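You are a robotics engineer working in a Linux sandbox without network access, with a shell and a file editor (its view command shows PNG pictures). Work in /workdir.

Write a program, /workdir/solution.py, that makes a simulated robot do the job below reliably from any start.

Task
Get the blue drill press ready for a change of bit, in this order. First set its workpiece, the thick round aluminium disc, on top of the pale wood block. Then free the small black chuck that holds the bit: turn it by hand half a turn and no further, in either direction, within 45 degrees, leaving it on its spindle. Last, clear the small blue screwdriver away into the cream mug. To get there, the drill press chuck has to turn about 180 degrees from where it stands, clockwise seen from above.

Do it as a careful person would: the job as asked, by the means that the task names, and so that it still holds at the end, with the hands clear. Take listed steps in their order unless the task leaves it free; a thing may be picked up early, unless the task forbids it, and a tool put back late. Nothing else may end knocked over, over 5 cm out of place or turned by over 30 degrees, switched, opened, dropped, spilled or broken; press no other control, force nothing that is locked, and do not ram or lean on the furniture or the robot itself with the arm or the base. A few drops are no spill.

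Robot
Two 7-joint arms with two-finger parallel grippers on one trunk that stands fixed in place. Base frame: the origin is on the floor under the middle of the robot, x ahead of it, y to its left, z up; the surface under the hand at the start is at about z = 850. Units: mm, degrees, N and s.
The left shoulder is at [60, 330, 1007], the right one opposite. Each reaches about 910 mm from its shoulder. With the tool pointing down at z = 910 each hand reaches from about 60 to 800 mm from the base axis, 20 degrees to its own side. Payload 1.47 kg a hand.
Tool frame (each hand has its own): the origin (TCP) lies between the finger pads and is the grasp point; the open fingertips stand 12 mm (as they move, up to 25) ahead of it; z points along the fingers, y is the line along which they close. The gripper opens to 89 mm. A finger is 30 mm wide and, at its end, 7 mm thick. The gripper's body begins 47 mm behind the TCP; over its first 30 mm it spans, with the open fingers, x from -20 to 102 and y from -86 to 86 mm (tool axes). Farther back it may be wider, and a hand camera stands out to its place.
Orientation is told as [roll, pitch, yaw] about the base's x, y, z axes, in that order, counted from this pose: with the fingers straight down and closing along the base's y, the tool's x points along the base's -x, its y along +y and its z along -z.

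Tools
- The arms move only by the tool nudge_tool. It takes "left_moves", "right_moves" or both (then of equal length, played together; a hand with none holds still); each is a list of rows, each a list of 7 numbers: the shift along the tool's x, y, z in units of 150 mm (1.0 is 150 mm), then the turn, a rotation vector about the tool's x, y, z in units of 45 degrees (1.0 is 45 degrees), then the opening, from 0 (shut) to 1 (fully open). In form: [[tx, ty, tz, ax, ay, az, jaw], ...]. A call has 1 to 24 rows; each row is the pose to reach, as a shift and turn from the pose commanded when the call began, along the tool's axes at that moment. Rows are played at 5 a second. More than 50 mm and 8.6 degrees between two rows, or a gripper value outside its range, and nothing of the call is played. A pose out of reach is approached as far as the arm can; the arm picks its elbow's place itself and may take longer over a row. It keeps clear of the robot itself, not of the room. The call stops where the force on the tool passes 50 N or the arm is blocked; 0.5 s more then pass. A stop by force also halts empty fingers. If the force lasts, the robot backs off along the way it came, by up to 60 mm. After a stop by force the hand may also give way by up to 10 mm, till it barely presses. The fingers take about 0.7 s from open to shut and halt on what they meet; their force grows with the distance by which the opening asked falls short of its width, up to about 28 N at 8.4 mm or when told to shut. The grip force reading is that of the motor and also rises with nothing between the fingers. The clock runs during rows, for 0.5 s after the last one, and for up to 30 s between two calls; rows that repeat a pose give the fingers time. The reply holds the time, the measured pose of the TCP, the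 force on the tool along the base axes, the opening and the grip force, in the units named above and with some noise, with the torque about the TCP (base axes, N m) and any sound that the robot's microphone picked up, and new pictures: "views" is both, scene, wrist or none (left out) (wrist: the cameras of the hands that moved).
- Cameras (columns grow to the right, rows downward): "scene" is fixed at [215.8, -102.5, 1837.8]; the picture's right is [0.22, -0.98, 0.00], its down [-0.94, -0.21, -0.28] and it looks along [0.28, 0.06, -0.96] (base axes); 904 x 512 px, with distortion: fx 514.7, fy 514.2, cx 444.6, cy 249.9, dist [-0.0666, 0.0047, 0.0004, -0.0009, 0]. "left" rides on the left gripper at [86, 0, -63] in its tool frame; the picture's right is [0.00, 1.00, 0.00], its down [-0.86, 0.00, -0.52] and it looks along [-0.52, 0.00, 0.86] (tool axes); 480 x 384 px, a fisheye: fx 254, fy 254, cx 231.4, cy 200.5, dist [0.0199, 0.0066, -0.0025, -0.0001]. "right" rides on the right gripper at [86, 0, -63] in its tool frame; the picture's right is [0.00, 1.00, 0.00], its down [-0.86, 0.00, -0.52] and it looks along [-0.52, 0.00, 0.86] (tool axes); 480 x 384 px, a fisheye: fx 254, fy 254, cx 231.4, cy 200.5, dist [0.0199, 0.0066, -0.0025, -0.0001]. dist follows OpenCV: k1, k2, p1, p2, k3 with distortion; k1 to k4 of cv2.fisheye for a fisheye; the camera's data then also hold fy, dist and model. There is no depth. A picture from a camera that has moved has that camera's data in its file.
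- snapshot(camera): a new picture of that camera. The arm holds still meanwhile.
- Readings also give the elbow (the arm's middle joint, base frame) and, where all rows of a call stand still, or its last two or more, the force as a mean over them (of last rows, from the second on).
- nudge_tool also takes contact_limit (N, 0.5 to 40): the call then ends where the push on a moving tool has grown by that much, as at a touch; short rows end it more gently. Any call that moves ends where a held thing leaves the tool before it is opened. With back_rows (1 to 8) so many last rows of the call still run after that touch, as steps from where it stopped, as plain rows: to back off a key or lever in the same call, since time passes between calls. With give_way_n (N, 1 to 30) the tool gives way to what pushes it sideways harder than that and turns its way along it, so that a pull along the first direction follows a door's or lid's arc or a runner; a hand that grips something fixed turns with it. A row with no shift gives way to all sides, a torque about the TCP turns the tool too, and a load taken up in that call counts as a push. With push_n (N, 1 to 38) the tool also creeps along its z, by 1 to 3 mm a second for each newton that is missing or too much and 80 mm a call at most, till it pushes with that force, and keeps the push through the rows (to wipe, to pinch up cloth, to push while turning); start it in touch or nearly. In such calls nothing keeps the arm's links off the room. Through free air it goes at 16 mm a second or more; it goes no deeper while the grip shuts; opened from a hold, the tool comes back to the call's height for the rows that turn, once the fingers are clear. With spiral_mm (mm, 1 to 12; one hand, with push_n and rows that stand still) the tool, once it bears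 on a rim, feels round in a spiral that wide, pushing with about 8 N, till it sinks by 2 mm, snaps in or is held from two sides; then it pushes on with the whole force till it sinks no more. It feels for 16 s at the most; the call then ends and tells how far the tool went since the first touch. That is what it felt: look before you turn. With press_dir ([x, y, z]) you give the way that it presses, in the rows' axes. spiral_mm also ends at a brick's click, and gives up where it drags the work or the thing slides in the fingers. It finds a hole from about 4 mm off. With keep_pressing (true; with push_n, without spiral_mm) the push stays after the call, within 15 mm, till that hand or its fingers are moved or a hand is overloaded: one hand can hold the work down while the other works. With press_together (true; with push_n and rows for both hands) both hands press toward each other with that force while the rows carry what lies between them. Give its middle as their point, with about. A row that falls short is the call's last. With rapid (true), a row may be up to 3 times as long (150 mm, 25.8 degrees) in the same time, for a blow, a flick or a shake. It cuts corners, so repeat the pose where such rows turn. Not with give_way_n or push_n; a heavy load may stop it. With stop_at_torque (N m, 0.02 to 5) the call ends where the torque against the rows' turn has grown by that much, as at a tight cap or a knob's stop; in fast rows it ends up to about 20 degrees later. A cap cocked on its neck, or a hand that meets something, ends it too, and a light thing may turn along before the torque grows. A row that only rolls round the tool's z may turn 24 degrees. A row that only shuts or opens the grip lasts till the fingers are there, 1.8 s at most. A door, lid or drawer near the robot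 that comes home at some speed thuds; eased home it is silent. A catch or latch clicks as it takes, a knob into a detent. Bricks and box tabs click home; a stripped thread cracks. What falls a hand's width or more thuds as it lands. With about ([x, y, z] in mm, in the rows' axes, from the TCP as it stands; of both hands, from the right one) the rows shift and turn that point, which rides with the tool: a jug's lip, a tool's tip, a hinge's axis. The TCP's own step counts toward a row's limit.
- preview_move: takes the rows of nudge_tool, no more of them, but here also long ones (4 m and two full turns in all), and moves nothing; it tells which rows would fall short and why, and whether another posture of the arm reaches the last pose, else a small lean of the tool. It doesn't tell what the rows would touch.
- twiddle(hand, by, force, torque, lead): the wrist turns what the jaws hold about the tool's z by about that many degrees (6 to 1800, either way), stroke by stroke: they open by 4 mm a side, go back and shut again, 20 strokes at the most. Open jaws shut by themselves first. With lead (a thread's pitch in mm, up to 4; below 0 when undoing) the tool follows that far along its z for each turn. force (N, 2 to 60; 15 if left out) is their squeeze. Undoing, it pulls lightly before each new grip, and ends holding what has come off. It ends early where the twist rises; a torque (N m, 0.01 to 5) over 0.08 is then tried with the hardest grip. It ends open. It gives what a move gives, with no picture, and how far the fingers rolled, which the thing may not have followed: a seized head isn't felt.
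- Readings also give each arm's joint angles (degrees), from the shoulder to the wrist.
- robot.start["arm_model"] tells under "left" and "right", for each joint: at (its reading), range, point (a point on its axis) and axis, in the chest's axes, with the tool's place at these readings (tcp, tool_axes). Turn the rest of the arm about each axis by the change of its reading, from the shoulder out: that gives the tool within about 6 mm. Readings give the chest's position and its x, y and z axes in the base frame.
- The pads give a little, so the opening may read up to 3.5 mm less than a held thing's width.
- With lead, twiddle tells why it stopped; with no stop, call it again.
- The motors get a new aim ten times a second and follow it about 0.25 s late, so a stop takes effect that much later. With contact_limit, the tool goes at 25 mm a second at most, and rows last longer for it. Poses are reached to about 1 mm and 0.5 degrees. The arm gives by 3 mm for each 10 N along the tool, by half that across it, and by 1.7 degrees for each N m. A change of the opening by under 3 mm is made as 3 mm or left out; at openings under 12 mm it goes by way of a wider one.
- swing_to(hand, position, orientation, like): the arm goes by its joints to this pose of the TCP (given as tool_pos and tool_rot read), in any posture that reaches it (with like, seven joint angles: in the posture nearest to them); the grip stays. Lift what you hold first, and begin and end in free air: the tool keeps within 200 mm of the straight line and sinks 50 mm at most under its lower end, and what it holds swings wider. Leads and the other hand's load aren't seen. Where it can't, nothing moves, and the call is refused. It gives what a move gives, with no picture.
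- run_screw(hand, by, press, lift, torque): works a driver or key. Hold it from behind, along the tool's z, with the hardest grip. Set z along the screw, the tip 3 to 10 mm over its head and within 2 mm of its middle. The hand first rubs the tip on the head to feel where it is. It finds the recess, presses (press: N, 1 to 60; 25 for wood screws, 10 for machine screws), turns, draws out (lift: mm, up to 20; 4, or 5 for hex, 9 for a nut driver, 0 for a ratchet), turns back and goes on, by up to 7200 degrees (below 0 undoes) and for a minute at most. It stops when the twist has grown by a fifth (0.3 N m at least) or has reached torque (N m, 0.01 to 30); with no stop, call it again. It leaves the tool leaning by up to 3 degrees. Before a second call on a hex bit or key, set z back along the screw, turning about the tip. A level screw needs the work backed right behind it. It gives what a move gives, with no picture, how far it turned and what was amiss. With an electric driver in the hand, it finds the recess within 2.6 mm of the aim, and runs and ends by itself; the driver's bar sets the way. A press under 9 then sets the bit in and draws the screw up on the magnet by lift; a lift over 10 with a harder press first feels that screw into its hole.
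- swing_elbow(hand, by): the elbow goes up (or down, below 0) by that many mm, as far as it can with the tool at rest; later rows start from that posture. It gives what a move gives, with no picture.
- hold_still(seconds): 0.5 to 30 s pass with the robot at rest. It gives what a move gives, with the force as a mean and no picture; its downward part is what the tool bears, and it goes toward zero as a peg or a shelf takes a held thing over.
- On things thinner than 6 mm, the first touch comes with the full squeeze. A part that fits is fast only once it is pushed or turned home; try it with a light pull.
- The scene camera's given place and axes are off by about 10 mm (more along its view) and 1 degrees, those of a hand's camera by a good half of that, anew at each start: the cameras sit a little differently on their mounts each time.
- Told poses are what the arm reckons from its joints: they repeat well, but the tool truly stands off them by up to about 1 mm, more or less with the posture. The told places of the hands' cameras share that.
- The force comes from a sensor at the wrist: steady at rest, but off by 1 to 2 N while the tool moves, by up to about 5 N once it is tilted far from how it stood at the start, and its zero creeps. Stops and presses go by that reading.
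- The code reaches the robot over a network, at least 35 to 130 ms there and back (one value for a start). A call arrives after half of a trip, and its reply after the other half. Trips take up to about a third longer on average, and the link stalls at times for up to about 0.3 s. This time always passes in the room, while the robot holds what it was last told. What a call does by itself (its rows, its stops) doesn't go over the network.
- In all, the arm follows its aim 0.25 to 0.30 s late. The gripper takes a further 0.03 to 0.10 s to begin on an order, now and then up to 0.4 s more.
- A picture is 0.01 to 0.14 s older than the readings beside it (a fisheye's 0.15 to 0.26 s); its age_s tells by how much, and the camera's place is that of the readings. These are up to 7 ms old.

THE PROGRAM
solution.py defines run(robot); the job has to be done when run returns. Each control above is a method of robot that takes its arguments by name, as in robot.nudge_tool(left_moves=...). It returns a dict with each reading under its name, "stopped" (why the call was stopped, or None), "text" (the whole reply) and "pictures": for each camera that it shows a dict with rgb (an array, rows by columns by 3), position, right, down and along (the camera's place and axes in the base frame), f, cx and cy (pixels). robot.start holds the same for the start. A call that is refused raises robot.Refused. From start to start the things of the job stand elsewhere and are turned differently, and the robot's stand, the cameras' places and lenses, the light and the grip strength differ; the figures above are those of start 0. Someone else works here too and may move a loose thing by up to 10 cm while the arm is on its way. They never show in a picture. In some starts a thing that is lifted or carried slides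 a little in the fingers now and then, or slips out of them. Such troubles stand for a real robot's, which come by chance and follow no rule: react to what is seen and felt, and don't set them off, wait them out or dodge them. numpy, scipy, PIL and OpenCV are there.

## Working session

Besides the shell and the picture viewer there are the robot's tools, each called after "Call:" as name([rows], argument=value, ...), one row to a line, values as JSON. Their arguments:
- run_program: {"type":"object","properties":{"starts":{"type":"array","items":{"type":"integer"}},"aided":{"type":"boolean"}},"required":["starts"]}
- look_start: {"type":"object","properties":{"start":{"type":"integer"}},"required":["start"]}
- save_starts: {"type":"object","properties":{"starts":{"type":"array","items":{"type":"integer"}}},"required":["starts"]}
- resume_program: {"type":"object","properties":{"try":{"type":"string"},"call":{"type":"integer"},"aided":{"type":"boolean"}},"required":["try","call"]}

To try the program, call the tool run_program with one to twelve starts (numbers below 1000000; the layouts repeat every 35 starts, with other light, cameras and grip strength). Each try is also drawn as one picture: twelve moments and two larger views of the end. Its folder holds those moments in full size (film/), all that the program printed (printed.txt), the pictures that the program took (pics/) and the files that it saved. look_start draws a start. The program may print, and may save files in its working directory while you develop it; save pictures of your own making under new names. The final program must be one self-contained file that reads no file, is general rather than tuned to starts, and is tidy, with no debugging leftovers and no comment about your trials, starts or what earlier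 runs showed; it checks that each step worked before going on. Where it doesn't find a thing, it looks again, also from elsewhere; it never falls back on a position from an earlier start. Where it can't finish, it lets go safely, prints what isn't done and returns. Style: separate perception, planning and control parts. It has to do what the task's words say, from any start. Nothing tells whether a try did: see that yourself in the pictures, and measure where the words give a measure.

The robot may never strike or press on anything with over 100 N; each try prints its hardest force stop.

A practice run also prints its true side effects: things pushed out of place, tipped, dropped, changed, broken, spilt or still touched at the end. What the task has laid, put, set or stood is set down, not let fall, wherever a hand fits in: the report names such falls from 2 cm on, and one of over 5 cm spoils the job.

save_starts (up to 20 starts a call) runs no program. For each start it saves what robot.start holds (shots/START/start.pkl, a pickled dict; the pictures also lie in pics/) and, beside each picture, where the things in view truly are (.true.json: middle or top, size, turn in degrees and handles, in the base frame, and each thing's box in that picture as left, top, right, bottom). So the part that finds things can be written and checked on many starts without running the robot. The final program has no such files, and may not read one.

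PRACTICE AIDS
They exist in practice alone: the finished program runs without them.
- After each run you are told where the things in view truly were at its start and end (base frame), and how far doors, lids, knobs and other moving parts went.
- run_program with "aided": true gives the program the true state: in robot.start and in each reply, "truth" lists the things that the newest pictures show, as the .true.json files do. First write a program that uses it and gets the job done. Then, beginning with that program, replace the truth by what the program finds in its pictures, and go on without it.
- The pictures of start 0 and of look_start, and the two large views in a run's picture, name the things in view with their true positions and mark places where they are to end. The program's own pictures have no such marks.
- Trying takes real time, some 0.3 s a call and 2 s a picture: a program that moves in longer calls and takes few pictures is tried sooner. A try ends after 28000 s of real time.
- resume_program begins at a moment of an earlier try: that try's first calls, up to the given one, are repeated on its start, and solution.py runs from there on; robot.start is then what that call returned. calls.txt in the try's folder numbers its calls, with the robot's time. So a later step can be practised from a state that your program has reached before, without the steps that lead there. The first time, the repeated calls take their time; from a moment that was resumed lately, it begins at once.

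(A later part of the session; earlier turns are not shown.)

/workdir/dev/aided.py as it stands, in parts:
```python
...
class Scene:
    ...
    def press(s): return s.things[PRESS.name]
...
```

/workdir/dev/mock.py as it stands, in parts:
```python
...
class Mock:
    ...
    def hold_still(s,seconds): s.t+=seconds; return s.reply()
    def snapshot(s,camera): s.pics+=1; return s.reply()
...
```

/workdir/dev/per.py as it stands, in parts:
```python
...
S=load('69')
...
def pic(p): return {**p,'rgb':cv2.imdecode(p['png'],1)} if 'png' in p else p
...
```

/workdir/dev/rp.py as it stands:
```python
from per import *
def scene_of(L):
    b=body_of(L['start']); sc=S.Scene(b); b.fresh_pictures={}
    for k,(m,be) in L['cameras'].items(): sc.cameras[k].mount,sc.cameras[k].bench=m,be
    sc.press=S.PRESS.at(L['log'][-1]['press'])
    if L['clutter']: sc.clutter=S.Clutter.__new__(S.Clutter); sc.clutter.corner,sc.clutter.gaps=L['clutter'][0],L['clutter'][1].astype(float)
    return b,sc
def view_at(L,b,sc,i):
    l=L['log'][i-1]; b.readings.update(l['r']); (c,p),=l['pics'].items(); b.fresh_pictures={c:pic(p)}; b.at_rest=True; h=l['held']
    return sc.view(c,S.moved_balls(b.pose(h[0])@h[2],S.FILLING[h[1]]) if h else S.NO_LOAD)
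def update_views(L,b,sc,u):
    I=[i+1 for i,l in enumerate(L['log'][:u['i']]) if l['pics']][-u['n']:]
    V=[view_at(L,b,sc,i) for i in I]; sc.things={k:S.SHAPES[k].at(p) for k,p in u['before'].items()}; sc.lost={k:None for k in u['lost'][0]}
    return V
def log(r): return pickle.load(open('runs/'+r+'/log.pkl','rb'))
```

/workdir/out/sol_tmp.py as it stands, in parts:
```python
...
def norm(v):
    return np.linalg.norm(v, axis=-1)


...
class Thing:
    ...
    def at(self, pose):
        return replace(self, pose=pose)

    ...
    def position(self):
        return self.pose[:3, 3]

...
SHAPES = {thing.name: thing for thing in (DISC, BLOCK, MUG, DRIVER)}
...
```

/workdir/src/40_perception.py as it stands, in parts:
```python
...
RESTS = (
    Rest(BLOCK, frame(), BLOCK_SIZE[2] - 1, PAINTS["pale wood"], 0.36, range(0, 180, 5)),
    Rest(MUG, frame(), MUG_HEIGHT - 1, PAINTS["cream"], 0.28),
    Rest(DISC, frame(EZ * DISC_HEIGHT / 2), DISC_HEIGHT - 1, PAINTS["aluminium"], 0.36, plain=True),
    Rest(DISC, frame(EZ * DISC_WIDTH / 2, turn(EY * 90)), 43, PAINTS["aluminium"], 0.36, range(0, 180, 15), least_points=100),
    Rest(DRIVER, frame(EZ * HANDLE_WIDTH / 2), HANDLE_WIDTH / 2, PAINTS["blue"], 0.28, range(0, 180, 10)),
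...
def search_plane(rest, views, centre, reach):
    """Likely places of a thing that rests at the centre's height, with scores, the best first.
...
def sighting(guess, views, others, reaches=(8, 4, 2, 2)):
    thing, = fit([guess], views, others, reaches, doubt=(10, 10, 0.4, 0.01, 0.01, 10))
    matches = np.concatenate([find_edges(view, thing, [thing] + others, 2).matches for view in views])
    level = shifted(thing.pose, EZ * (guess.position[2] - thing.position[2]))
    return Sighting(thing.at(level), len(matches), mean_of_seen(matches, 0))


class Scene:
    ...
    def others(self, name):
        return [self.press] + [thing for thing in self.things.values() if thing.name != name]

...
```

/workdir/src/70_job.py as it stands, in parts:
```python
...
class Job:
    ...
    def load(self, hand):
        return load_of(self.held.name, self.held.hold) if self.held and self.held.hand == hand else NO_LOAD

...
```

View /workdir/out/a.png

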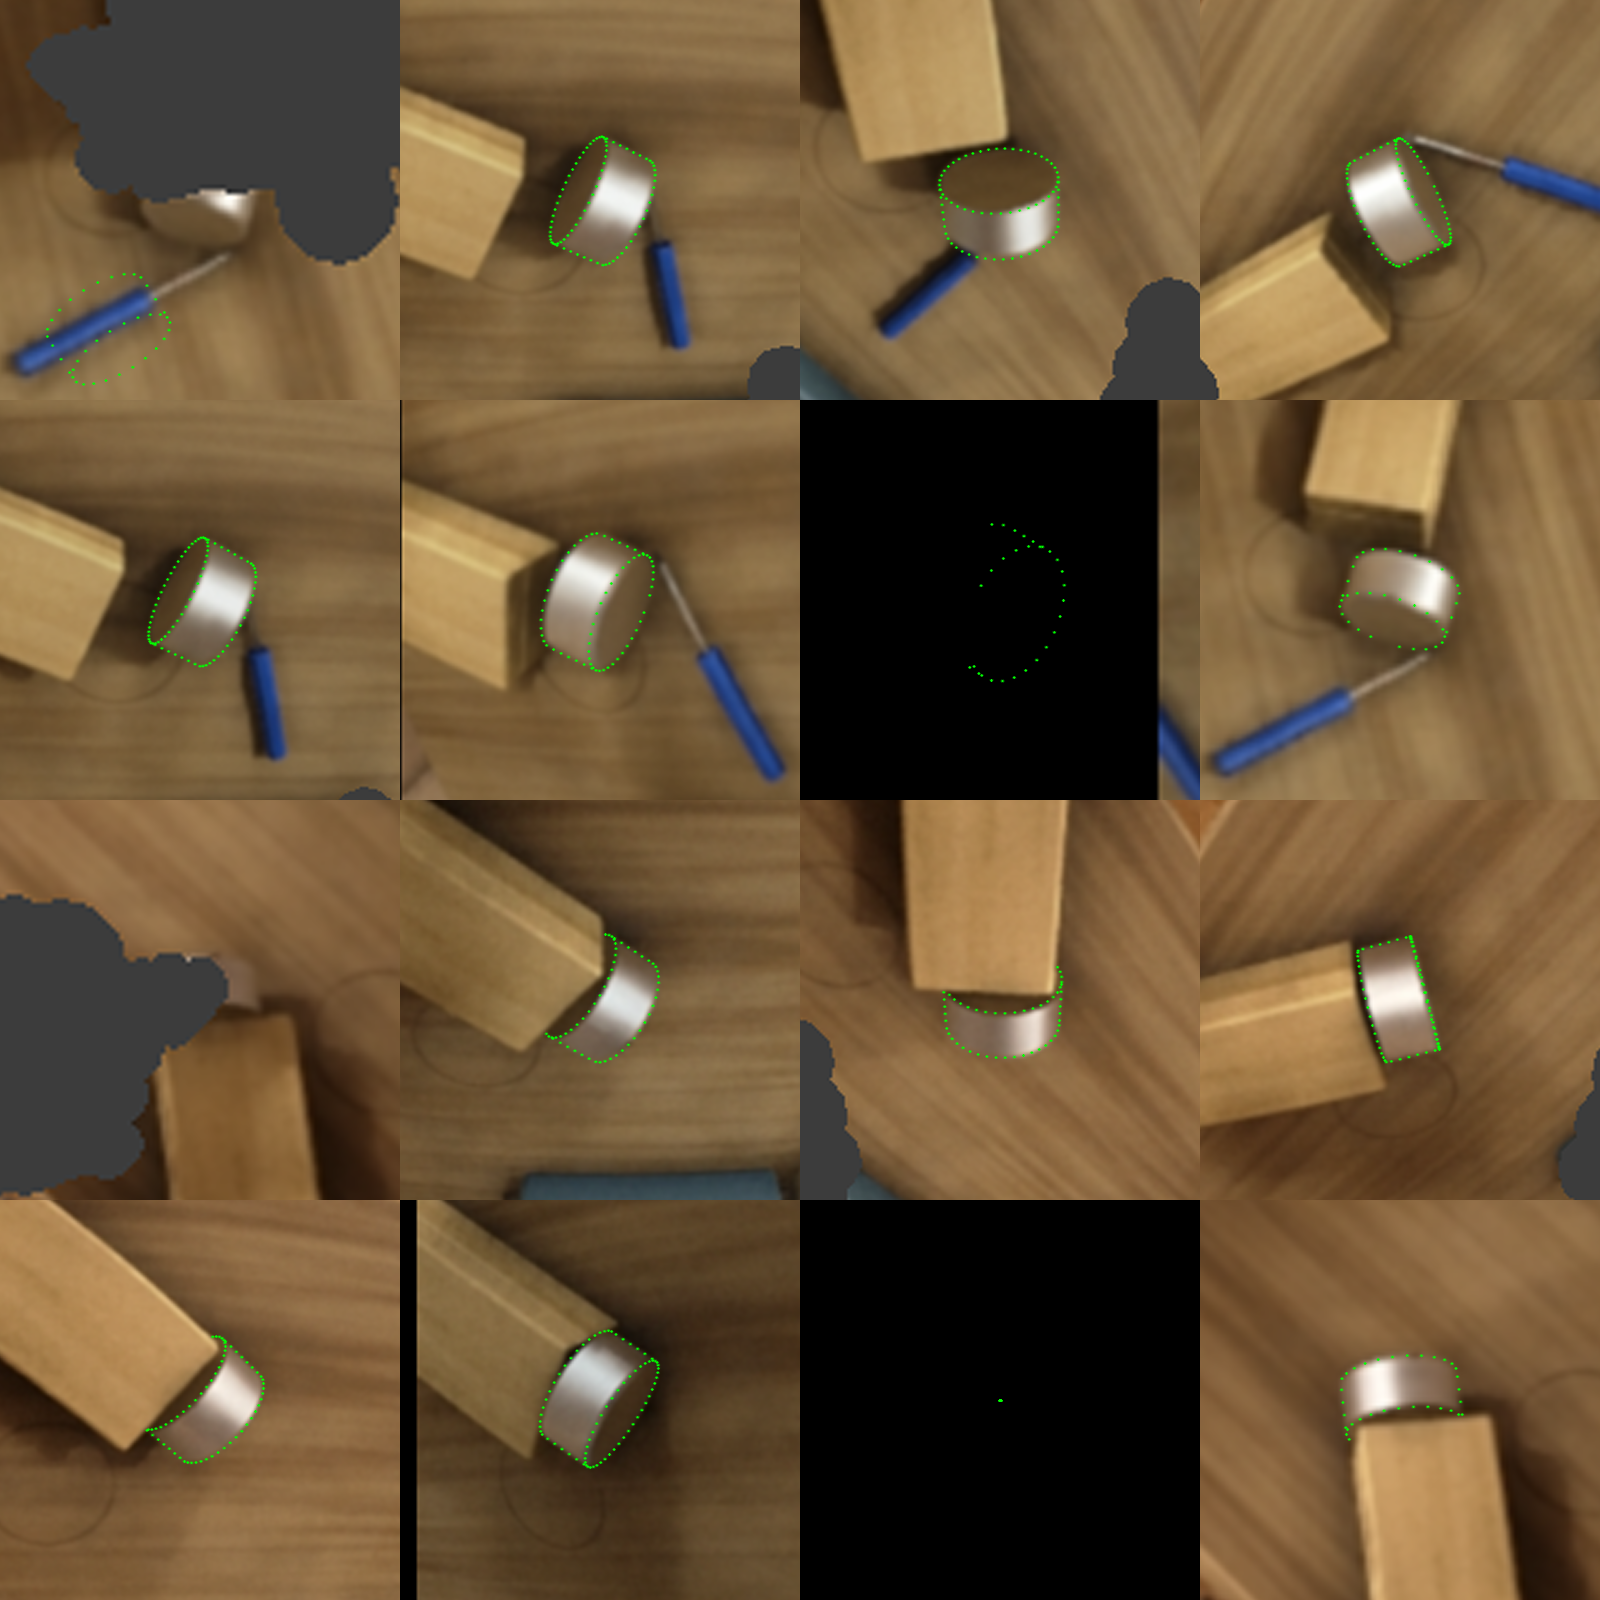

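```bash
cd /workdir && export OMP_NUM_THREADS=1 && ls runs/024_start19 runs/024_start19/film; grep -l "block has moved\|moved .* block\|lost .*block" runs/*/printed.txt; sed -n 60,82p runs/024_start19/calls.txt | cut -c1-160
cat > dev/d3.py <<'E'
from rp import *
import glob,os
# false on-rim candidates in searching updates
rest=S.replace(S.RESTS[3],least_score=0.15)
for r in sys.argv[1:]:
    r=os.path.basename(r); L=log(r); b,sc=scene_of(L); n=0
    for u in L['up']:
        if 'disc' in u['lost'][0] and u['stack'][0]=='find' and n<4 and u['n']>1:
            n+=1; V=update_views(L,b,sc,u); sc.things={k:S.SHAPES[k].at(p) for k,p in u['after'].items()}; O=sc.others('disc')
            C=S.search_plane(rest,V,sc.press.position+(-110,120,0),(320,470))[:6]
            d=u['after'].get('disc')
            print(r,u['i'],len(V),None if d is None else d[:3,3].round(),[(round(float(s),2),tuple(t.position[:2].round().astype(int).tolist()),(k:=S.sighting(t,V,O)).points,round(float(k.match),2)) for s,t in C],flush=True)
E
python3 dev/d3.py runs/024_* runs/017_* runs/018_* runs/020_* runs/019_* 2>&1 | cut -c1-260
```

```text
runs/024_start19:
calls.txt
film
film.png
log.pkl
pics
printed.txt
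solution.py

runs/024_start19/film:
00_0s.png
01_91s.png
02_177s.png
03_281s.png
04_345s.png
05_412s.png
06_480s.png
07_520s.png
08_552s.png
09_587s.png
10_624s.png
11_648s.png
runs/024_start19/printed.txt
60 96.0 s snapshot
61 96.2 s snapshot
62 98.5 s nudge_tool
63 99.7 s hold_still
64 99.8 s snapshot
65 100.0 s snapshot
66 103.0 s nudge_tool
67 104.5 s nudge_tool
68 107.6 s nudge_tool
69 112.2 s nudge_tool
70 113.7 s nudge_tool
71 115.5 s nudge_tool
72 116.7 s hold_still
73 116.8 s snapshot
74 119.9 s nudge_tool
75 121.4 s swing_to
76 122.8 s swing_to
77 124.3 s swing_to
78 125.7 s hold_still
79 125.8 s snapshot
80 125.9 s snapshot
81 129.3 s swing_to
82 130.9 s swing_to
024_start18 85 2 [444. -88. 862.] [(0.39, (426, -84), 82, 0.43), (0.32, (336, 440), 40, 0.68), (0.31, (736, 186), 13, 0.55), (0.26, (342, 410), 40, 0.57), (0.25, (700, 146), 24, 0.49), (0.24, (252, 178), 87, 0.61)]
024_start19 80 2 None [(0.33, (407, -191), 119, 0.89), (0.32, (349, 299), 44, 0.89), (0.25, (279, 371), 44, 0.6), (0.25, (279, 413), 44, 0.6), (0.23, (235, 367), 44, 0.41), (0.22, (243, 343), 44, 0.65)]
024_start19 90 4 None [(0.32, (349, 299), 88, 0.89), (0.3, (409, -193), 230, 0.91), (0.25, (279, 371), 88, 0.55), (0.25, (279, 413), 88, 0.6), (0.21, (347, 269), 88, 0.8), (0.18, (779, -411), 113, 0.33)]
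024_start19 99 6 None [(0.34, (407, -193), 342, 0.89), (0.31, (349, 299), 132, 0.74), (0.25, (279, 371), 132, 0.62), (0.25, (279, 413), 132, 0.57), (0.2, (347, 269), 132, 0.8), (0.18, (465, 289), 120, 0.55)]
024_start19 104 8 None [(0.34, (407, -193), 462, 0.9), (0.31, (349, 299), 176, 0.9), (0.25, (279, 371), 176, 0.63), (0.25, (279, 413), 176, 0.57), (0.2, (347, 269), 176, 0.8), (0.18, (465, 289), 160, 0.55)]
024_start22 78 2 [ 485. -188.  905.] [(0.32, (444, 249), 48, 0.79), (0.26, (450, 219), 56, 0.79), (0.25, (494, -195), 67, 0.32), (0.23, (682, 339), 54, 0.66), (0.22, (324, 325), 38, 0.67), (0.2, (712, -349), 42, 0.32)]
024_start24 75 2 [410. -58. 862.] [(0.32, (404, -53), 120, 0.44), (0.3, (344, 445), 48, 0.83), (0.28, (540, -243), 50, 0.3), (0.23, (350, 417), 48, 0.82), (0.21, (340, -303), 61, 0.47), (0.21, (246, 477), 47, 0.42)]
024_start28 75 2 [591.   6. 862.] [(0.34, (573, 8), 73, 0.35), (0.22, (559, -270), 58, 0.59), (0.22, (489, -260), 40, 0.58), (0.22, (821, 184), 17, 0.79), (0.22, (741, 216), 34, 0.36), (0.21, (733, 176), 39, 0.38)]
024_start29 152 2 [433. -35. 905.] [(0.24, (348, 447), 50, 0.56), (0.23, (778, -273), 37, 0.29), (0.22, (436, -39), 44, 0.31), (0.22, (488, 443), 31, 0.46), (0.21, (358, -289), 62, 0.56), (0.21, (282, 521), 48, 0.57)]
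024_start30 115 2 [ 657. -173.  862.] [(0.37, (644, -175), 78, 0.43), (0.33, (540, 335), 45, 0.79), (0.26, (642, 261), 32, 0.44), (0.23, (544, 303), 45, 0.66), (0.23, (782, 431), 40, 0.86), (0.21, (718, 291), 25, 0.73)]
024_start31 77 2 None [(0.53, (623, 47), 64, 0.86), (0.25, (753, 209), 8, 0.74), (0.24, (665, 181), 41, 0.32), (0.23, (671, 203), 47, 0.5), (0.2, (851, -243), 45, 0.47), (0.18, (813, -243), 56, 0.37)]
024_start31 87 4 [623.  47. 876.] [(0.54, (623, 47), 179, 0.82), (0.17, (417, 589), 28, 0.42), (0.17, (415, 571), 28, 0.41), (0.16, (753, 211), 37, 0.65)]
024_start34 87 2 None [(0.32, (638, -60), 68, 0.95), (0.25, (804, 94), 15, 0.41), (0.23, (888, 140), 9, 0.92), (0.23, (834, 84), 30, 0.61), (0.18, (828, 478), 57, 0.79), (0.16, (1080, 2), 3, 0.45)]
024_start34 94 4 None [(0.31, (638, -60), 120, 0.9), (0.3, (584, 378), 39, 0.55), (0.22, (586, 346), 39, 0.52), (0.21, (802, 80), 92, 0.45), (0.21, (794, 106), 54, 0.85), (0.17, (834, 484), 97, 0.82)]
024_start34 103 6 None [(0.3, (582, 380), 78, 0.61), (0.27, (638, -62), 193, 0.92), (0.21, (586, 346), 78, 0.47), (0.18, (802, 80), 153, 0.45), (0.17, (834, 484), 133, 0.87), (0.16, (782, 98), 131, 0.4)]
024_start34 108 8 None [(0.3, (582, 380), 117, 0.63), (0.29, (638, -60), 258, 0.92), (0.21, (586, 346), 117, 0.49), (0.2, (802, 80), 189, 0.47), (0.17, (782, 96), 181, 0.38), (0.16, (834, 484), 170, 0.84)]
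017_start2 74 2 [506.  -2. 862.] [(0.38, (488, -8), 73, 0.37), (0.35, (342, 438), 50, 0.8), (0.28, (588, 538), 47, 0.72), (0.27, (444, 390), 51, 0.54), (0.26, (346, 410), 50, 0.66), (0.24, (472, -268), 35, 0.72)]
017_start2 98 2 [468.  27. 862.] [(0.37, (452, 30), 75, 0.27), (0.33, (342, 438), 50, 0.77), (0.26, (346, 410), 50, 0.65), (0.24, (580, 540), 47, 0.67), (0.22, (522, -220), 33, 0.31), (0.21, (388, -232), 24, 0.65)]
017_start4 94 2 [775. -59. 897.] [(0.36, (654, 285), 26, 0.6), (0.29, (622, 229), 47, 0.45), (0.28, (492, 295), 44, 0.52), (0.24, (498, 265), 44, 0.75), (0.21, (622, -399), 36, 0.49), (0.21, (794, -59), 67, 0.37)]
017_start4 121 2 [642. -99. 862.] [(0.29, (624, -93), 99, 0.3), (0.29, (492, 295), 44, 0.74), (0.27, (654, 285), 26, 0.58), (0.24, (498, 265), 44, 0.75), (0.2, (732, 391), 45, 0.62), (0.18, (622, 229), 63, 0.48)]
017_start5 77 2 [ 674. -132.  862.] [(0.39, (655, -128), 75, 0.35), (0.31, (491, 280), 45, 0.75), (0.26, (577, 226), 31, 0.47), (0.25, (583, -414), 73, 0.46), (0.24, (491, 250), 45, 0.74), (0.23, (649, 264), 27, 0.64)]
017_start6 90 2 [ 494. -129.  862.] [(0.34, (348, 246), 65, 0.72), (0.31, (478, -136), 81, 0.55), (0.3, (584, 314), 26, 0.51), (0.26, (226, 274), 47, 0.64), (0.23, (760, -434), 53, 0.39), (0.22, (262, 286), 43, 0.62)]
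017_start6 112 2 [ 499. -135.  862.] [(0.35, (348, 246), 65, 0.82), (0.32, (578, 310), 38, 0.46), (0.26, (226, 274), 47, 0.63), (0.24, (752, -442), 47, 0.46), (0.23, (492, -132), 123, 0.37), (0.22, (256, 284), 46, 0.71)]
017_start7 73 2 [ 573. -157.  897.] [(0.34, (340, 235), 37, 0.83), (0.32, (594, -145), 35, 0.42), (0.3, (556, -155), 70, 0.37), (0.29, (596, -169), 36, 0.48), (0.29, (230, -435), 40, 0.47), (0.26, (464, -457), 50, 0.48)]
017_start7 109 2 [ 455. -212.  862.] [(0.36, (438, -211), 80, 0.44), (0.35, (340, 235), 37, 0.81), (0.25, (340, 203), 37, 0.77), (0.22, (582, 329), 36, 0.76), (0.21, (452, 171), 30, 0.41), (0.16, (470, -467), 97, 0.46)]
017_start7 134 2 [ 344. -245.  862.] [(0.35, (340, 233), 37, 0.86), (0.34, (324, -253), 81, 0.42), (0.27, (454, -463), 39, 0.42), (0.26, (340, 203), 37, 0.75), (0.24, (480, -499), 39, 0.47), (0.22, (582, 329), 36, 0.79)]
018_start11 193 2 None [(0.49, (415, 131), 78, 0.84), (0.33, (373, 321), 62, 0.5), (0.26, (527, 315), 25, 0.55), (0.24, (587, 271), 29, 0.67), (0.23, (601, 315), 17, 0.77), (0.23, (389, 135), 72, 0.42)]
018_start11 198 4 None [(0.49, (413, 131), 147, 0.8), (0.32, (373, 321), 72, 0.53), (0.19, (587, 271), 74, 0.61), (0.18, (727, -187), 52, 0.71), (0.18, (883, 287), 87, 0.71), (0.17, (371, 293), 90, 0.45)]
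018_start11 207 6 None [(0.48, (413, 131), 245, 0.84), (0.17, (639, 439), 138, 0.7), (0.17, (373, 313), 166, 0.4), (0.16, (607, 337), 66, 0.63), (0.15, (587, 271), 130, 0.58)]
018_start11 217 8 None [(0.49, (413, 131), 307, 0.8), (0.19, (639, 439), 170, 0.74), (0.17, (389, 339), 213, 0.44), (0.17, (607, 337), 87, 0.69), (0.16, (587, 271), 162, 0.58), (0.16, (527, 315), 184, 0.44)]
020_start11 128 2 None [(0.54, (489, 122), 72, 0.82), (0.28, (385, 318), 67, 0.59), (0.25, (513, 280), 61, 0.34), (0.24, (601, 312), 17, 0.71), (0.24, (515, 306), 53, 0.47), (0.22, (593, 270), 20, 0.68)]
020_start11 133 4 None [(0.34, (487, 122), 142, 0.83), (0.2, (385, 318), 94, 0.52), (0.2, (599, 306), 34, 0.6), (0.18, (515, 276), 114, 0.29), (0.16, (531, 298), 62, 0.46), (0.15, (391, 292), 100, 0.58)]
020_start11 142 6 [490. 122. 876.] [(0.37, (489, 122), 240, 0.86), (0.18, (601, 312), 51, 0.58), (0.17, (387, 316), 132, 0.43), (0.16, (635, 430), 179, 0.62), (0.15, (341, 490), 70, 0.5)]
020_start11 168 2 [430.  69. 862.] [(0.34, (377, 316), 61, 0.47), (0.3, (415, 80), 50, 0.45), (0.29, (415, 62), 72, 0.35), (0.25, (593, 270), 23, 0.6), (0.23, (601, 314), 18, 0.74), (0.22, (295, 80), 86, 0.62)]
020_start12 115 2 [595.  68. 876.] [(0.37, (595, 70), 101, 0.85), (0.24, (709, 252), 24, 0.72), (0.23, (539, 344), 79, 0.48), (0.22, (703, 230), 26, 0.6), (0.19, (677, 230), 28, 0.44), (0.19, (535, 310), 84, 0.46)]
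020_start16 107 2 [421. -24. 876.] [(0.49, (422, -25), 117, 0.95), (0.33, (520, 395), 37, 0.66), (0.29, (796, -465), 39, 0.43), (0.28, (830, -465), 39, 0.46), (0.23, (496, 293), 44, 0.46), (0.22, (512, 311), 40, 0.62)]
Traceback (most recent call last):
  File "/workdir/dev/d3.py", line 6, in <module>
    r=os.path.basename(r); L=log(r); b,sc=scene_of(L); n=0
                             ~~~^^^
  File "/workdir/dev/rp.py", line 15, in log
    def log(r): return pickle.load(open('runs/'+r+'/log.pkl','rb'))
                                   ~~~~^^^^^^^^^^^^^^^^^^^^^^^^^^^
FileNotFoundError: [Errno 2] No such file or directory: 'runs/019_start12/log.pkl'
```

```bash
cd /workdir && export OMP_NUM_THREADS=1 && cat > dev/d3.py <<'E'
from rp import *
import glob,os
# false on-rim candidates in searching updates
rest=S.replace(S.RESTS[3],least_score=0.15)
for r in sys.argv[1:]:
    r=os.path.basename(r); L=log(r); b,sc=scene_of(L); n=0
    for u in L['up']:
        if 'disc' in u['lost'][0] and u['stack'][0]=='find' and n<6 and u['n']>1:
            n+=1; V=[v for v in update_views(L,b,sc,u) if v.fisheye]; sc.things={k:S.SHAPES[k].at(p) for k,p in u['after'].items()}; O=sc.others('disc')
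            C=S.search_plane(rest,V,sc.press.position+(-110,120,0),(320,470))[:6]
            d=u['after'].get('disc'); K=[(s,t,S.sighting(t,V,O)) for s,t in C]
            print(r,u['i'],len(V),None if d is None else d[:3,3].round(),[(round(float(s),2),tuple(t.position[:2].round().astype(int).tolist()),k.points,round(float(k.match),2)) for s,t,k in K if k.match>0.55 and k.points>15],flush=True)
E
python3 dev/d3.py runs/024_* runs/017_* runs/018_* runs/020_* 2>&1 | cut -c1-260
```

```text
024_start18 85 1 [444. -88. 862.] [(0.23, (438, -316), 59, 0.65), (0.21, (808, 528), 25, 0.82)]
024_start19 80 1 None [(0.37, (409, -191), 80, 0.85), (0.16, (441, -467), 58, 0.65)]
024_start19 90 2 None [(0.33, (411, -191), 152, 0.88)]
024_start19 99 3 None [(0.29, (409, -191), 232, 0.88)]
024_start19 104 4 None [(0.32, (409, -191), 313, 0.88)]
024_start19 108 5 None [(0.3, (341, 251), 54, 0.62), (0.3, (409, -191), 380, 0.87), (0.26, (483, 261), 38, 0.58), (0.2, (605, 377), 34, 0.65)]
024_start19 114 6 None [(0.3, (409, -191), 380, 0.87), (0.2, (301, 339), 81, 0.58), (0.2, (605, 377), 34, 0.65), (0.19, (301, 365), 75, 0.55)]
024_start22 78 1 [ 485. -188.  905.] [(0.23, (536, 195), 33, 0.83), (0.22, (680, 293), 16, 0.68)]
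024_start24 75 1 [410. -58. 862.] [(0.2, (802, 503), 25, 0.69), (0.2, (408, -309), 58, 0.66), (0.2, (230, 17), 86, 0.75)]
024_start28 75 1 [591.   6. 862.] [(0.22, (559, -270), 58, 0.59), (0.22, (489, -260), 40, 0.58), (0.17, (929, 536), 18, 0.8)]
024_start29 152 1 [433. -35. 905.] [(0.23, (428, -295), 58, 0.76), (0.23, (360, -289), 59, 0.58), (0.2, (448, -287), 56, 0.56), (0.19, (468, -309), 36, 0.58)]
024_start30 115 1 [ 657. -173.  862.] [(0.2, (670, -391), 49, 0.59)]
024_start31 77 1 None [(0.53, (623, 47), 64, 0.86)]
024_start31 87 2 [623.  47. 876.] [(0.53, (623, 47), 128, 0.81), (0.23, (785, 283), 17, 0.58), (0.21, (703, 231), 40, 0.95)]
024_start34 87 1 None [(0.34, (638, -60), 54, 0.94), (0.26, (632, -352), 36, 0.61)]
024_start34 94 2 None [(0.33, (640, -60), 105, 0.88)]
024_start34 103 3 None [(0.26, (638, -62), 179, 0.92), (0.2, (820, 454), 42, 0.62)]
024_start34 108 4 None [(0.29, (638, -60), 240, 0.91), (0.21, (1070, 502), 33, 0.65), (0.2, (820, 454), 42, 0.62)]
024_start34 115 5 None [(0.25, (638, -62), 314, 0.91), (0.21, (774, 458), 65, 0.67), (0.21, (1070, 502), 34, 0.67)]
024_start34 119 6 None [(0.25, (638, -62), 314, 0.91), (0.2, (1084, 408), 37, 0.61)]
017_start2 74 1 [506.  -2. 862.] [(0.24, (472, -268), 35, 0.72)]
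017_start2 98 1 [468.  27. 862.] [(0.21, (388, -232), 24, 0.65)]
017_start4 94 1 [775. -59. 897.] [(0.2, (978, 371), 34, 0.73)]
017_start4 121 1 [642. -99. 862.] []
017_start5 77 1 [ 674. -132.  862.] [(0.22, (621, -382), 58, 0.59)]
017_start6 90 1 [ 494. -129.  862.] [(0.31, (478, -136), 80, 0.57), (0.3, (584, 314), 34, 0.62)]
017_start6 112 1 [ 499. -135.  862.] [(0.23, (438, 150), 29, 0.68), (0.21, (494, -414), 51, 0.59)]
017_start7 73 1 [ 573. -157.  897.] []
017_start7 109 1 [ 455. -212.  862.] [(0.17, (450, -479), 58, 0.62)]
017_start7 134 1 [ 344. -245.  862.] [(0.19, (402, -475), 51, 0.74), (0.19, (774, -119), 18, 0.69)]
018_start11 193 1 None [(0.51, (417, 129), 69, 0.8), (0.21, (861, 281), 27, 0.69), (0.2, (275, 113), 86, 0.72)]
018_start11 198 2 None [(0.46, (413, 131), 139, 0.8)]
018_start11 207 3 None [(0.41, (415, 131), 209, 0.86), (0.25, (881, 231), 50, 0.8)]
018_start11 217 4 None [(0.41, (415, 131), 234, 0.85), (0.25, (881, 231), 50, 0.8)]
018_start11 221 5 None [(0.43, (413, 131), 320, 0.84), (0.17, (671, 441), 46, 0.61)]
018_start11 233 6 None [(0.4, (413, 131), 395, 0.83), (0.17, (671, 441), 46, 0.61)]
020_start11 128 1 None [(0.54, (489, 122), 72, 0.82), (0.28, (385, 318), 67, 0.59)]
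020_start11 133 2 None [(0.34, (487, 122), 142, 0.83)]
020_start11 142 3 [490. 122. 876.] [(0.33, (487, 120), 214, 0.85)]
020_start11 168 1 [430.  69. 862.] [(0.25, (617, 430), 23, 0.62), (0.22, (295, 80), 86, 0.62)]
020_start12 115 1 [595.  68. 876.] [(0.45, (597, 72), 75, 0.78), (0.35, (775, 414), 29, 0.59)]
020_start16 107 1 [421. -24. 876.] [(0.38, (422, -23), 69, 0.97), (0.33, (520, 395), 37, 0.66), (0.22, (512, 311), 40, 0.62)]
```

```bash
cd /workdir && export OMP_NUM_THREADS=1 && python3 - <<'E'
import sys; sys.path.insert(0,'dev')
from rp import *
L=log('024_start19'); ims=[]
for i in (65,73,80):
    im=pic(L['log'][i-1]['pics']['scene'])['rgb']; ims.append(cv2.resize(im[40:330,300:600],None,fx=1.7,fy=1.7,interpolation=cv2.INTER_CUBIC))
cv2.imwrite('out/a.png',np.concatenate(ims,1)[...,::-1])
for i in range(66,78): l=L['log'][i-1]; print(i,l['r']['text'][-200:].replace('\n',' | ') if 'sound' in l['r']['text'] or 'thud' in l['r']['text'] else '')
E
```

```text
66 
67 
68 
69 
70 
71 
72 
73 
74 
75 
76 
77 
```

View /workdir/out/a.png

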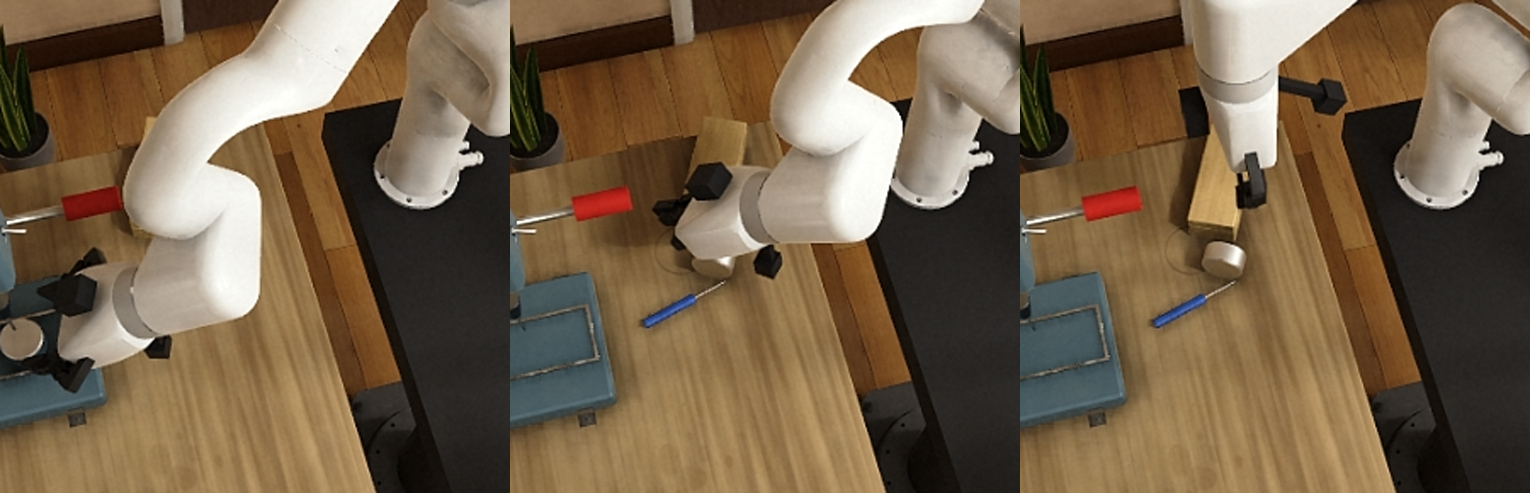

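```bash
cd /workdir && export OMP_NUM_THREADS=1 && python3 - <<'E'
import pickle,glob,numpy as np,os
np.set_printoptions(precision=0,suppress=True)
for p in sorted(glob.glob('runs/*/*.pkl')):
    try: L=pickle.load(open(p,'rb'))
    except Exception as e: continue
    log=L['log'] if isinstance(L,dict) and 'log' in L else []
    first={}; 
    for i,l in enumerate(log):
        T={k:v[:3,3] for k,v in (l.get('things') or {}).items() if k in('block','mug')}
        for t in (l.get('r',{}).get('truth') or []):
            if t['name'] in('wood block','mug'): T['T'+t['name']]=np.array(t['centre'])
        for k,v in T.items():
            if k in first and np.linalg.norm(v-first[k])>20: print(p,i+1,k,first[k],v-first[k],l['stack'][:6] if 'stack' in l else '')
            first[k]=v
E
grep -il "block" runs/*/printed.txt | head -20
```

```text
runs/012_start25/log.pkl 63 Twood block [ 552. -270.  871.] [ 7. 86.  0.] ['glide', 'reach', 'carry', 'place', 'move_disc', 'persist']
runs/012_start25/log.pkl 66 block [ 552. -270.  850.] [ 7. 86.  0.] ['set_jaw', 'travel', 'enter', 'pick', 'move_disc', 'persist']
runs/024_start19/log.pkl 81 block [ 434. -325.  850.] [-51.  13.   0.] ['swing', 'travel', 'enter', '_enter', 'look_from', 'find']
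runs/003_start0/printed.txt
runs/005_start0/printed.txt
runs/006_start0/printed.txt
runs/012_start25/printed.txt
runs/015_start13/printed.txt
runs/018_start11/printed.txt
runs/018_start12/printed.txt
runs/018_start14/printed.txt
runs/020_start14/printed.txt
runs/024_start19/printed.txt
runs/024_start34/printed.txt
```

```bash
cd /workdir && cat runs/012_start25/printed.txt | cut -c1-200; python3 - <<'E'
import pickle,numpy as np
np.set_printoptions(precision=0,suppress=True)
L=pickle.load(open('runs/012_start25/log.pkl','rb'))
for i,l in enumerate(L['log'][55:100],56):
    T={t['name']:(np.array(t['centre']),t['yaw']) for t in l['r'].get('truth',[]) if t['name'] in('wood block','aluminium paperweight')}
    print(i,l['control'][:5],l['stack'][1:4],np.array(l['r']['right_tool_pos']),l['r']['right_opening'],T)
E
```

```text
  stop 62 ['reach', 'leave'] stopped in row 12 (right hand): the held thing left the tool; the commanded pose is now th
move_disc: the disc slipped out
  moved block [ 7. 86.  0.] 65
  stop 77 ['reach', 'leave'] stopped in row 9 (right hand): the held thing left the tool; the commanded pose is now the
move_disc: the disc slipped out
Done.
56 nudge ['reach', 'approach', 'pick'] [800. -66. 951.] 78.0 {'aluminium paperweight': (array([840., -80., 897.]), 90.0), 'wood block': (array([ 552., -270.,  871.]), -77.0)}
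57 hold_ ['picture', 'add_views', 'look'] [801. -65. 951.] 78.0 {'aluminium paperweight': (array([840., -80., 897.]), 90.0), 'wood block': (array([ 552., -270.,  871.]), -77.0)}
58 snaps ['add_views', 'look', 'approach'] [801. -65. 951.] 78.0 {'aluminium paperweight': (array([840., -80., 897.]), 90.0), 'wood block': (array([ 552., -270.,  871.]), -77.0)}
59 snaps ['add_views', 'look', 'approach'] [801. -65. 951.] 78.0 {'aluminium paperweight': (array([840., -80., 897.]), 90.0), 'wood block': (array([ 552., -270.,  871.]), -77.0)}
60 nudge ['reach', 'approach', 'pick'] [833. -77. 918.] 78.0 {'aluminium paperweight': (array([840., -80., 897.]), 90.0), 'wood block': (array([ 552., -270.,  871.]), -77.0)}
61 nudge ['pick', 'move_disc', 'persist'] [833. -77. 917.] 51.2 {'aluminium paperweight': (array([840., -80., 897.]), 90.0), 'wood block': (array([ 552., -270.,  871.]), -77.0)}
62 nudge ['reach', 'leave', 'pick'] [738. -43. 962.] 31.7 {'aluminium paperweight': (array([647., -44., 862.]), 93.0), 'wood block': (array([ 552., -270.,  871.]), -77.0)}
63 nudge ['reach', 'carry', 'place'] [ 541. -210.  969.] 0.0 {'aluminium paperweight': (array([647., -44., 862.]), 93.0), 'wood block': (array([ 559., -184.,  871.]), -77.0)}
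64 hold_ ['picture', 'add_views', 'look'] [ 541. -209.  970.] 0.0 {'aluminium paperweight': (array([647., -44., 862.]), 93.0), 'wood block': (array([ 559., -184.,  871.]), -77.0)}
65 snaps ['add_views', 'look', 'find'] [ 541. -209.  970.] 0.0 {'aluminium paperweight': (array([647., -44., 862.]), 93.0), 'wood block': (array([ 559., -184.,  871.]), -77.0)}
66 nudge ['travel', 'enter', 'pick'] [ 541. -209.  970.] 77.5 {'aluminium paperweight': (array([647., -44., 862.]), 93.0), 'wood block': (array([ 559., -184.,  871.]), -77.0)}
67 swing ['travel', 'enter', 'pick'] [556.   9. 953.] 77.5 {'aluminium paperweight': (array([647., -44., 862.]), 93.0), 'wood block': (array([ 559., -184.,  871.]), -77.0)}
68 hold_ ['picture', 'add_views', 'look'] [555.   9. 953.] 77.5 {'aluminium paperweight': (array([647., -44., 862.]), 93.0), 'wood block': (array([ 559., -184.,  871.]), -77.0)}
69 snaps ['add_views', 'look', 'approach'] [555.   9. 953.] 77.5 {'aluminium paperweight': (array([647., -44., 862.]), 93.0), 'wood block': (array([ 559., -184.,  871.]), -77.0)}
70 snaps ['add_views', 'look', 'approach'] [555.   9. 953.] 77.5 {'aluminium paperweight': (array([647., -44., 862.]), 93.0), 'wood block': (array([ 559., -184.,  871.]), -77.0)}
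71 nudge ['reach', 'approach', 'pick'] [634. -36. 928.] 77.5 {'aluminium paperweight': (array([647., -44., 862.]), 93.0), 'wood block': (array([ 559., -184.,  871.]), -77.0)}
72 hold_ ['picture', 'add_views', 'look'] [634. -36. 929.] 77.5 {'aluminium paperweight': (array([647., -44., 862.]), 93.0), 'wood block': (array([ 559., -184.,  871.]), -77.0)}
73 snaps ['add_views', 'look', 'approach'] [634. -36. 929.] 77.5 {'aluminium paperweight': (array([647., -44., 862.]), 93.0), 'wood block': (array([ 559., -184.,  871.]), -77.0)}
74 snaps ['add_views', 'look', 'approach'] [634. -36. 929.] 77.5 {'aluminium paperweight': (array([647., -44., 862.]), 93.0), 'wood block': (array([ 559., -184.,  871.]), -77.0)}
75 nudge ['reach', 'approach', 'pick'] [650. -46. 883.] 77.5 {'aluminium paperweight': (array([647., -44., 862.]), 93.0), 'wood block': (array([ 559., -184.,  871.]), -77.0)}
76 nudge ['pick', 'move_disc', 'persist'] [650. -46. 883.] 51.5 {'aluminium paperweight': (array([647., -44., 862.]), 94.0), 'wood block': (array([ 559., -184.,  871.]), -77.0)}
77 nudge ['reach', 'leave', 'pick'] [595. -14. 907.] 0.0 {'aluminium paperweight': (array([620., -28., 862.]), 94.0), 'wood block': (array([ 559., -184.,  871.]), -77.0)}
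78 nudge ['back_out', 'persist', 'run'] [564.   4. 928.] 0.0 {'aluminium paperweight': (array([620., -28., 862.]), 94.0), 'wood block': (array([ 559., -184.,  871.]), -77.0)}
79 hold_ ['picture', 'add_views', 'look'] [564.   4. 928.] 0.0 {'aluminium paperweight': (array([620., -28., 862.]), 94.0), 'wood block': (array([ 559., -184.,  871.]), -77.0)}
80 snaps ['add_views', 'look', 'find'] [564.   4. 928.] 0.0 {'aluminium paperweight': (array([620., -28., 862.]), 94.0), 'wood block': (array([ 559., -184.,  871.]), -77.0)}
81 nudge ['travel', 'enter', 'pick'] [564.   4. 928.] 78.0 {'aluminium paperweight': (array([620., -28., 862.]), 94.0), 'wood block': (array([ 559., -184.,  871.]), -77.0)}
82 swing ['travel', 'enter', 'pick'] [528.  24. 953.] 78.0 {'aluminium paperweight': (array([620., -28., 862.]), 94.0), 'wood block': (array([ 559., -184.,  871.]), -77.0)}
83 hold_ ['picture', 'add_views', 'look'] [528.  25. 952.] 78.0 {'aluminium paperweight': (array([620., -28., 862.]), 94.0), 'wood block': (array([ 559., -184.,  871.]), -77.0)}
84 snaps ['add_views', 'look', 'approach'] [528.  25. 952.] 78.0 {'aluminium paperweight': (array([620., -28., 862.]), 94.0), 'wood block': (array([ 559., -184.,  871.]), -77.0)}
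85 snaps ['add_views', 'look', 'approach'] [528.  25. 952.] 78.0 {'aluminium paperweight': (array([620., -28., 862.]), 94.0), 'wood block': (array([ 559., -184.,  871.]), -77.0)}
86 nudge ['reach', 'approach', 'pick'] [608. -20. 928.] 78.0 {'aluminium paperweight': (array([620., -28., 862.]), 94.0), 'wood block': (array([ 559., -184.,  871.]), -77.0)}
87 hold_ ['picture', 'add_views', 'look'] [607. -20. 928.] 78.0 {'aluminium paperweight': (array([620., -28., 862.]), 94.0), 'wood block': (array([ 559., -184.,  871.]), -77.0)}
88 snaps ['add_views', 'look', 'approach'] [607. -20. 928.] 78.0 {'aluminium paperweight': (array([620., -28., 862.]), 94.0), 'wood block': (array([ 559., -184.,  871.]), -77.0)}
89 snaps ['add_views', 'look', 'approach'] [607. -20. 928.] 78.0 {'aluminium paperweight': (array([620., -28., 862.]), 94.0), 'wood block': (array([ 559., -184.,  871.]), -77.0)}
90 nudge ['reach', 'approach', 'pick'] [623. -30. 883.] 78.0 {'aluminium paperweight': (array([620., -28., 862.]), 94.0), 'wood block': (array([ 559., -184.,  871.]), -77.0)}
91 nudge ['pick', 'move_disc', 'persist'] [624. -30. 883.] 51.5 {'aluminium paperweight': (array([621., -27., 862.]), 95.0), 'wood block': (array([ 559., -184.,  871.]), -77.0)}
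92 nudge ['reach', 'leave', 'pick'] [536.  20. 928.] 51.5 {'aluminium paperweight': (array([533.,  23., 907.]), 95.0), 'wood block': (array([ 559., -184.,  871.]), -77.0)}
93 nudge ['reach', 'carry', 'place'] [ 550. -160.  971.] 51.5 {'aluminium paperweight': (array([ 549., -156.,  950.]), 55.0), 'wood block': (array([ 559., -184.,  871.]), -77.0)}
94 hold_ ['picture', 'add_views', 'look'] [ 550. -160.  971.] 51.5 {'aluminium paperweight': (array([ 549., -156.,  950.]), 55.0), 'wood block': (array([ 559., -184.,  871.]), -77.0)}
95 snaps ['add_views', 'look', 'approach'] [ 550. -160.  971.] 51.5 {'aluminium paperweight': (array([ 549., -156.,  950.]), 55.0), 'wood block': (array([ 559., -184.,  871.]), -77.0)}
96 snaps ['add_views', 'look', 'approach'] [ 550. -160.  971.] 51.5 {'aluminium paperweight': (array([ 549., -156.,  950.]), 55.0), 'wood block': (array([ 559., -184.,  871.]), -77.0)}
97 nudge ['reach', 'approach', 'place'] [ 560. -188.  940.] 51.5 {'aluminium paperweight': (array([ 559., -184.,  919.]), 55.0), 'wood block': (array([ 559., -184.,  871.]), -77.0)}
98 hold_ ['picture', 'add_views', 'look'] [ 560. -188.  940.] 51.5 {'aluminium paperweight': (array([ 559., -183.,  919.]), 55.0), 'wood block': (array([ 559., -184.,  871.]), -77.0)}
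99 snaps ['add_views', 'look', 'place'] [ 560. -188.  940.] 51.5 {'aluminium paperweight': (array([ 559., -183.,  919.]), 55.0), 'wood block': (array([ 559., -184.,  871.]), -77.0)}
100 snaps ['add_views', 'look', 'place'] [ 560. -188.  940.] 51.5 {'aluminium paperweight': (array([ 559., -183.,  919.]), 55.0), 'wood block': (array([ 559., -184.,  871.]), -77.0)}
```

```bash
cd /workdir && cat > solution.py <<'E'
def run(robot):
    robot.hold_still(seconds=0.5)
    robot.snapshot(camera="scene")
E
```

```text
(no output)
```

Call:
resume_program(try="024_start19", call=69)

```text
start 19: the program ran to its end; ended at 114 s after 2 calls; force stops 0; side effects: puck is still touched; picture: runs/025_start19/film.png
truly, at the start (base frame, mm): aluminium paperweight middle [640.0, -130.0, 897.0], turned 90.0 degrees; wood block middle [434.0, -326.0, 871.0], turned 71.0 degrees; drill press chuck middle [640.0, -130.0, 1002.0], turned to 0.0 degrees (shut 0.0, open 360.0); trimmer screwdriver middle [455.0, -160.0, 856.0], turned -146.0 degrees; mug middle [501.0, 274.0, 897.0], turned 152.0 degrees; drill press power switch middle [589.0, -130.0, 1142.0], turned to -24.0 degrees (shut -24.0, open 24.0); drill press feed handle middle [602.0, -159.0, 1060.0], slid to -0.0 (shut 0.0, open 52.0); pliers middle [357.0, 232.0, 858.0], turned 95.0 degrees; jack adapter middle [529.0, 95.0, 854.0], turned 127.0 degrees; wire offcut middle [401.0, 331.0, 852.0], turned -105.0 degrees
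truly, at the end (base frame, mm): aluminium paperweight middle [448.0, -225.0, 941.0], turned 61.0 degrees; wood block middle [434.0, -326.0, 871.0], turned 71.0 degrees; drill press chuck middle [640.0, -130.0, 1002.0], turned to 0.0 degrees (shut 0.0, open 360.0); trimmer screwdriver middle [455.0, -160.0, 856.0], turned -146.0 degrees; mug middle [501.0, 274.0, 897.0], turned 152.0 degrees; drill press feed handle middle [602.0, -159.0, 1060.0], slid to -0.0 (shut 0.0, open 52.0); drill press power switch middle [589.0, -130.0, 1142.0], turned to -24.0 degrees (shut -24.0, open 24.0); jack adapter middle [529.0, 95.0, 854.0], turned 127.0 degrees; duster middle [351.0, 703.0, 851.0], its own corners [[420.0, 628.0, 851.0], [414.0, 776.0, 852.0], [286.0, 775.0, 851.0], [293.0, 627.0, 851.0]], 100% lying open; soldering iron cord middle [489.0, 549.0, 858.0]; board holder middle [500.0, 710.0, 877.0], turned -90.0 degrees
truly, parts that move: drill press chuck turns from 0 (shut) to 360 (open) degrees: 0 at the start, 0 to 0 on the way, 0 at the end; drill press power switch turns from -24 (shut) to 24 (open) degrees: -24 at the start, -24 to -24 on the way, -24 at the end; drill press feed handle slides from 0 (shut) to 52 (open) mm: -0 at the start, -0 to -0 on the way, -0 at the end; soldering station heat knob turns from 65 (shut) to 205 (open) degrees: 65 at the start, 65 to 65 on the way, 65 at the end; hot air stand heat knob turns from 65 (shut) to 205 (open) degrees: 65 at the start, 65 to 65 on the way, 65 at the end; hot air stand power switch turns from -24 (shut) to 24 (open) degrees: -24 at the start, -24 to -24 on the way, -24 at the end
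```

Call:
resume_program(try="012_start25", call=100)

```text
start 25: the program ran to its end; ended at 145 s after 2 calls; force stops 0; side effects: puck tipped; puck is still touched; picture: runs/026_start25/film.png
truly, at the start (base frame, mm): aluminium paperweight middle [840.0, -80.0, 897.0], turned 90.0 degrees; wood block middle [552.0, -270.0, 871.0], turned -77.0 degrees; drill press chuck middle [840.0, -80.0, 1002.0], turned to 0.0 degrees (shut 0.0, open 360.0); trimmer screwdriver middle [657.0, -154.0, 856.0], turned -46.0 degrees; mug middle [654.0, 280.0, 897.0], turned -72.0 degrees
truly, at the end (base frame, mm): aluminium paperweight middle [559.0, -183.0, 919.0], turned 55.0 degrees; wood block middle [559.0, -184.0, 871.0], turned -77.0 degrees; drill press chuck middle [840.0, -80.0, 1002.0], turned to 0.0 degrees (shut 0.0, open 360.0); trimmer screwdriver middle [657.0, -154.0, 856.0], turned -46.0 degrees; mug middle [654.0, 280.0, 897.0], turned -72.0 degrees; drill press feed handle middle [802.0, -109.0, 1060.0], slid to -0.0 (shut 0.0, open 52.0); drill press power switch middle [788.0, -80.0, 1142.0], turned to -24.0 degrees (shut -24.0, open 24.0); jack adapter middle [729.0, 145.0, 854.0], turned 127.0 degrees
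truly, parts that move: drill press chuck turns from 0 (shut) to 360 (open) degrees: 0 at the start, 0 to 0 on the way, 0 at the end; drill press power switch turns from -24 (shut) to 24 (open) degrees: -24 at the start, -24 to -24 on the way, -24 at the end; drill press feed handle slides from 0 (shut) to 52 (open) mm: -0 at the start, -0 to -0 on the way, -0 at the end; hot air stand power switch turns from -24 (shut) to 24 (open) degrees: -24 at the start, -24 to -24 on the way, -24 at the end; hot air stand heat knob turns from 65 (shut) to 205 (open) degrees: 65 at the start, 65 to 65 on the way, 65 at the end; top pedestal drawer slides from 0 (shut) to 455 (open) mm: 0 at the start, 0 to 0 on the way, 0 at the end
```

Call:
resume_program(try="024_start19", call=70)

```text
start 19: the program ran to its end; ended at 115 s after 2 calls; force stops 0; side effects: puck tipped; wood block  was pushed out of place; puck was dropped, not set down; picture: runs/027_start19/film.png
truly, at the start (base frame, mm): aluminium paperweight middle [640.0, -130.0, 897.0], turned 90.0 degrees; wood block middle [434.0, -326.0, 871.0], turned 71.0 degrees; drill press chuck middle [640.0, -130.0, 1002.0], turned to 0.0 degrees (shut 0.0, open 360.0); trimmer screwdriver middle [455.0, -160.0, 856.0], turned -146.0 degrees; mug middle [501.0, 274.0, 897.0], turned 152.0 degrees; drill press power switch middle [589.0, -130.0, 1142.0], turned to -24.0 degrees (shut -24.0, open 24.0); drill press feed handle middle [602.0, -159.0, 1060.0], slid to -0.0 (shut 0.0, open 52.0); pliers middle [357.0, 232.0, 858.0], turned 95.0 degrees; jack adapter middle [529.0, 95.0, 854.0], turned 127.0 degrees; wire offcut middle [401.0, 331.0, 852.0], turned -105.0 degrees
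truly, at the end (base frame, mm): aluminium paperweight middle [448.0, -218.0, 876.0], turned 143.0 degrees; wood block middle [382.0, -312.0, 871.0], turned 73.0 degrees; drill press chuck middle [640.0, -130.0, 1002.0], turned to 0.0 degrees (shut 0.0, open 360.0); trimmer screwdriver middle [455.0, -160.0, 856.0], turned -146.0 degrees; mug middle [501.0, 274.0, 897.0], turned 152.0 degrees; drill press feed handle middle [602.0, -159.0, 1060.0], slid to -0.0 (shut 0.0, open 52.0); drill press power switch middle [589.0, -130.0, 1142.0], turned to -24.0 degrees (shut -24.0, open 24.0); jack adapter middle [529.0, 95.0, 854.0], turned 127.0 degrees; duster middle [351.0, 703.0, 851.0], its own corners [[420.0, 628.0, 851.0], [414.0, 776.0, 852.0], [286.0, 775.0, 851.0], [293.0, 627.0, 851.0]], 100% lying open; soldering iron cord middle [489.0, 549.0, 858.0]; board holder middle [500.0, 710.0, 877.0], turned -90.0 degrees
truly, parts that move: drill press chuck turns from 0 (shut) to 360 (open) degrees: 0 at the start, 0 to 0 on the way, 0 at the end; drill press power switch turns from -24 (shut) to 24 (open) degrees: -24 at the start, -24 to -24 on the way, -24 at the end; drill press feed handle slides from 0 (shut) to 52 (open) mm: -0 at the start, -0 to -0 on the way, -0 at the end
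```

```bash
cd /workdir && tail -2 runs/012_start25/calls.txt
```

```text
187 289.0 s hold_still
188 289.1 s snapshot
```

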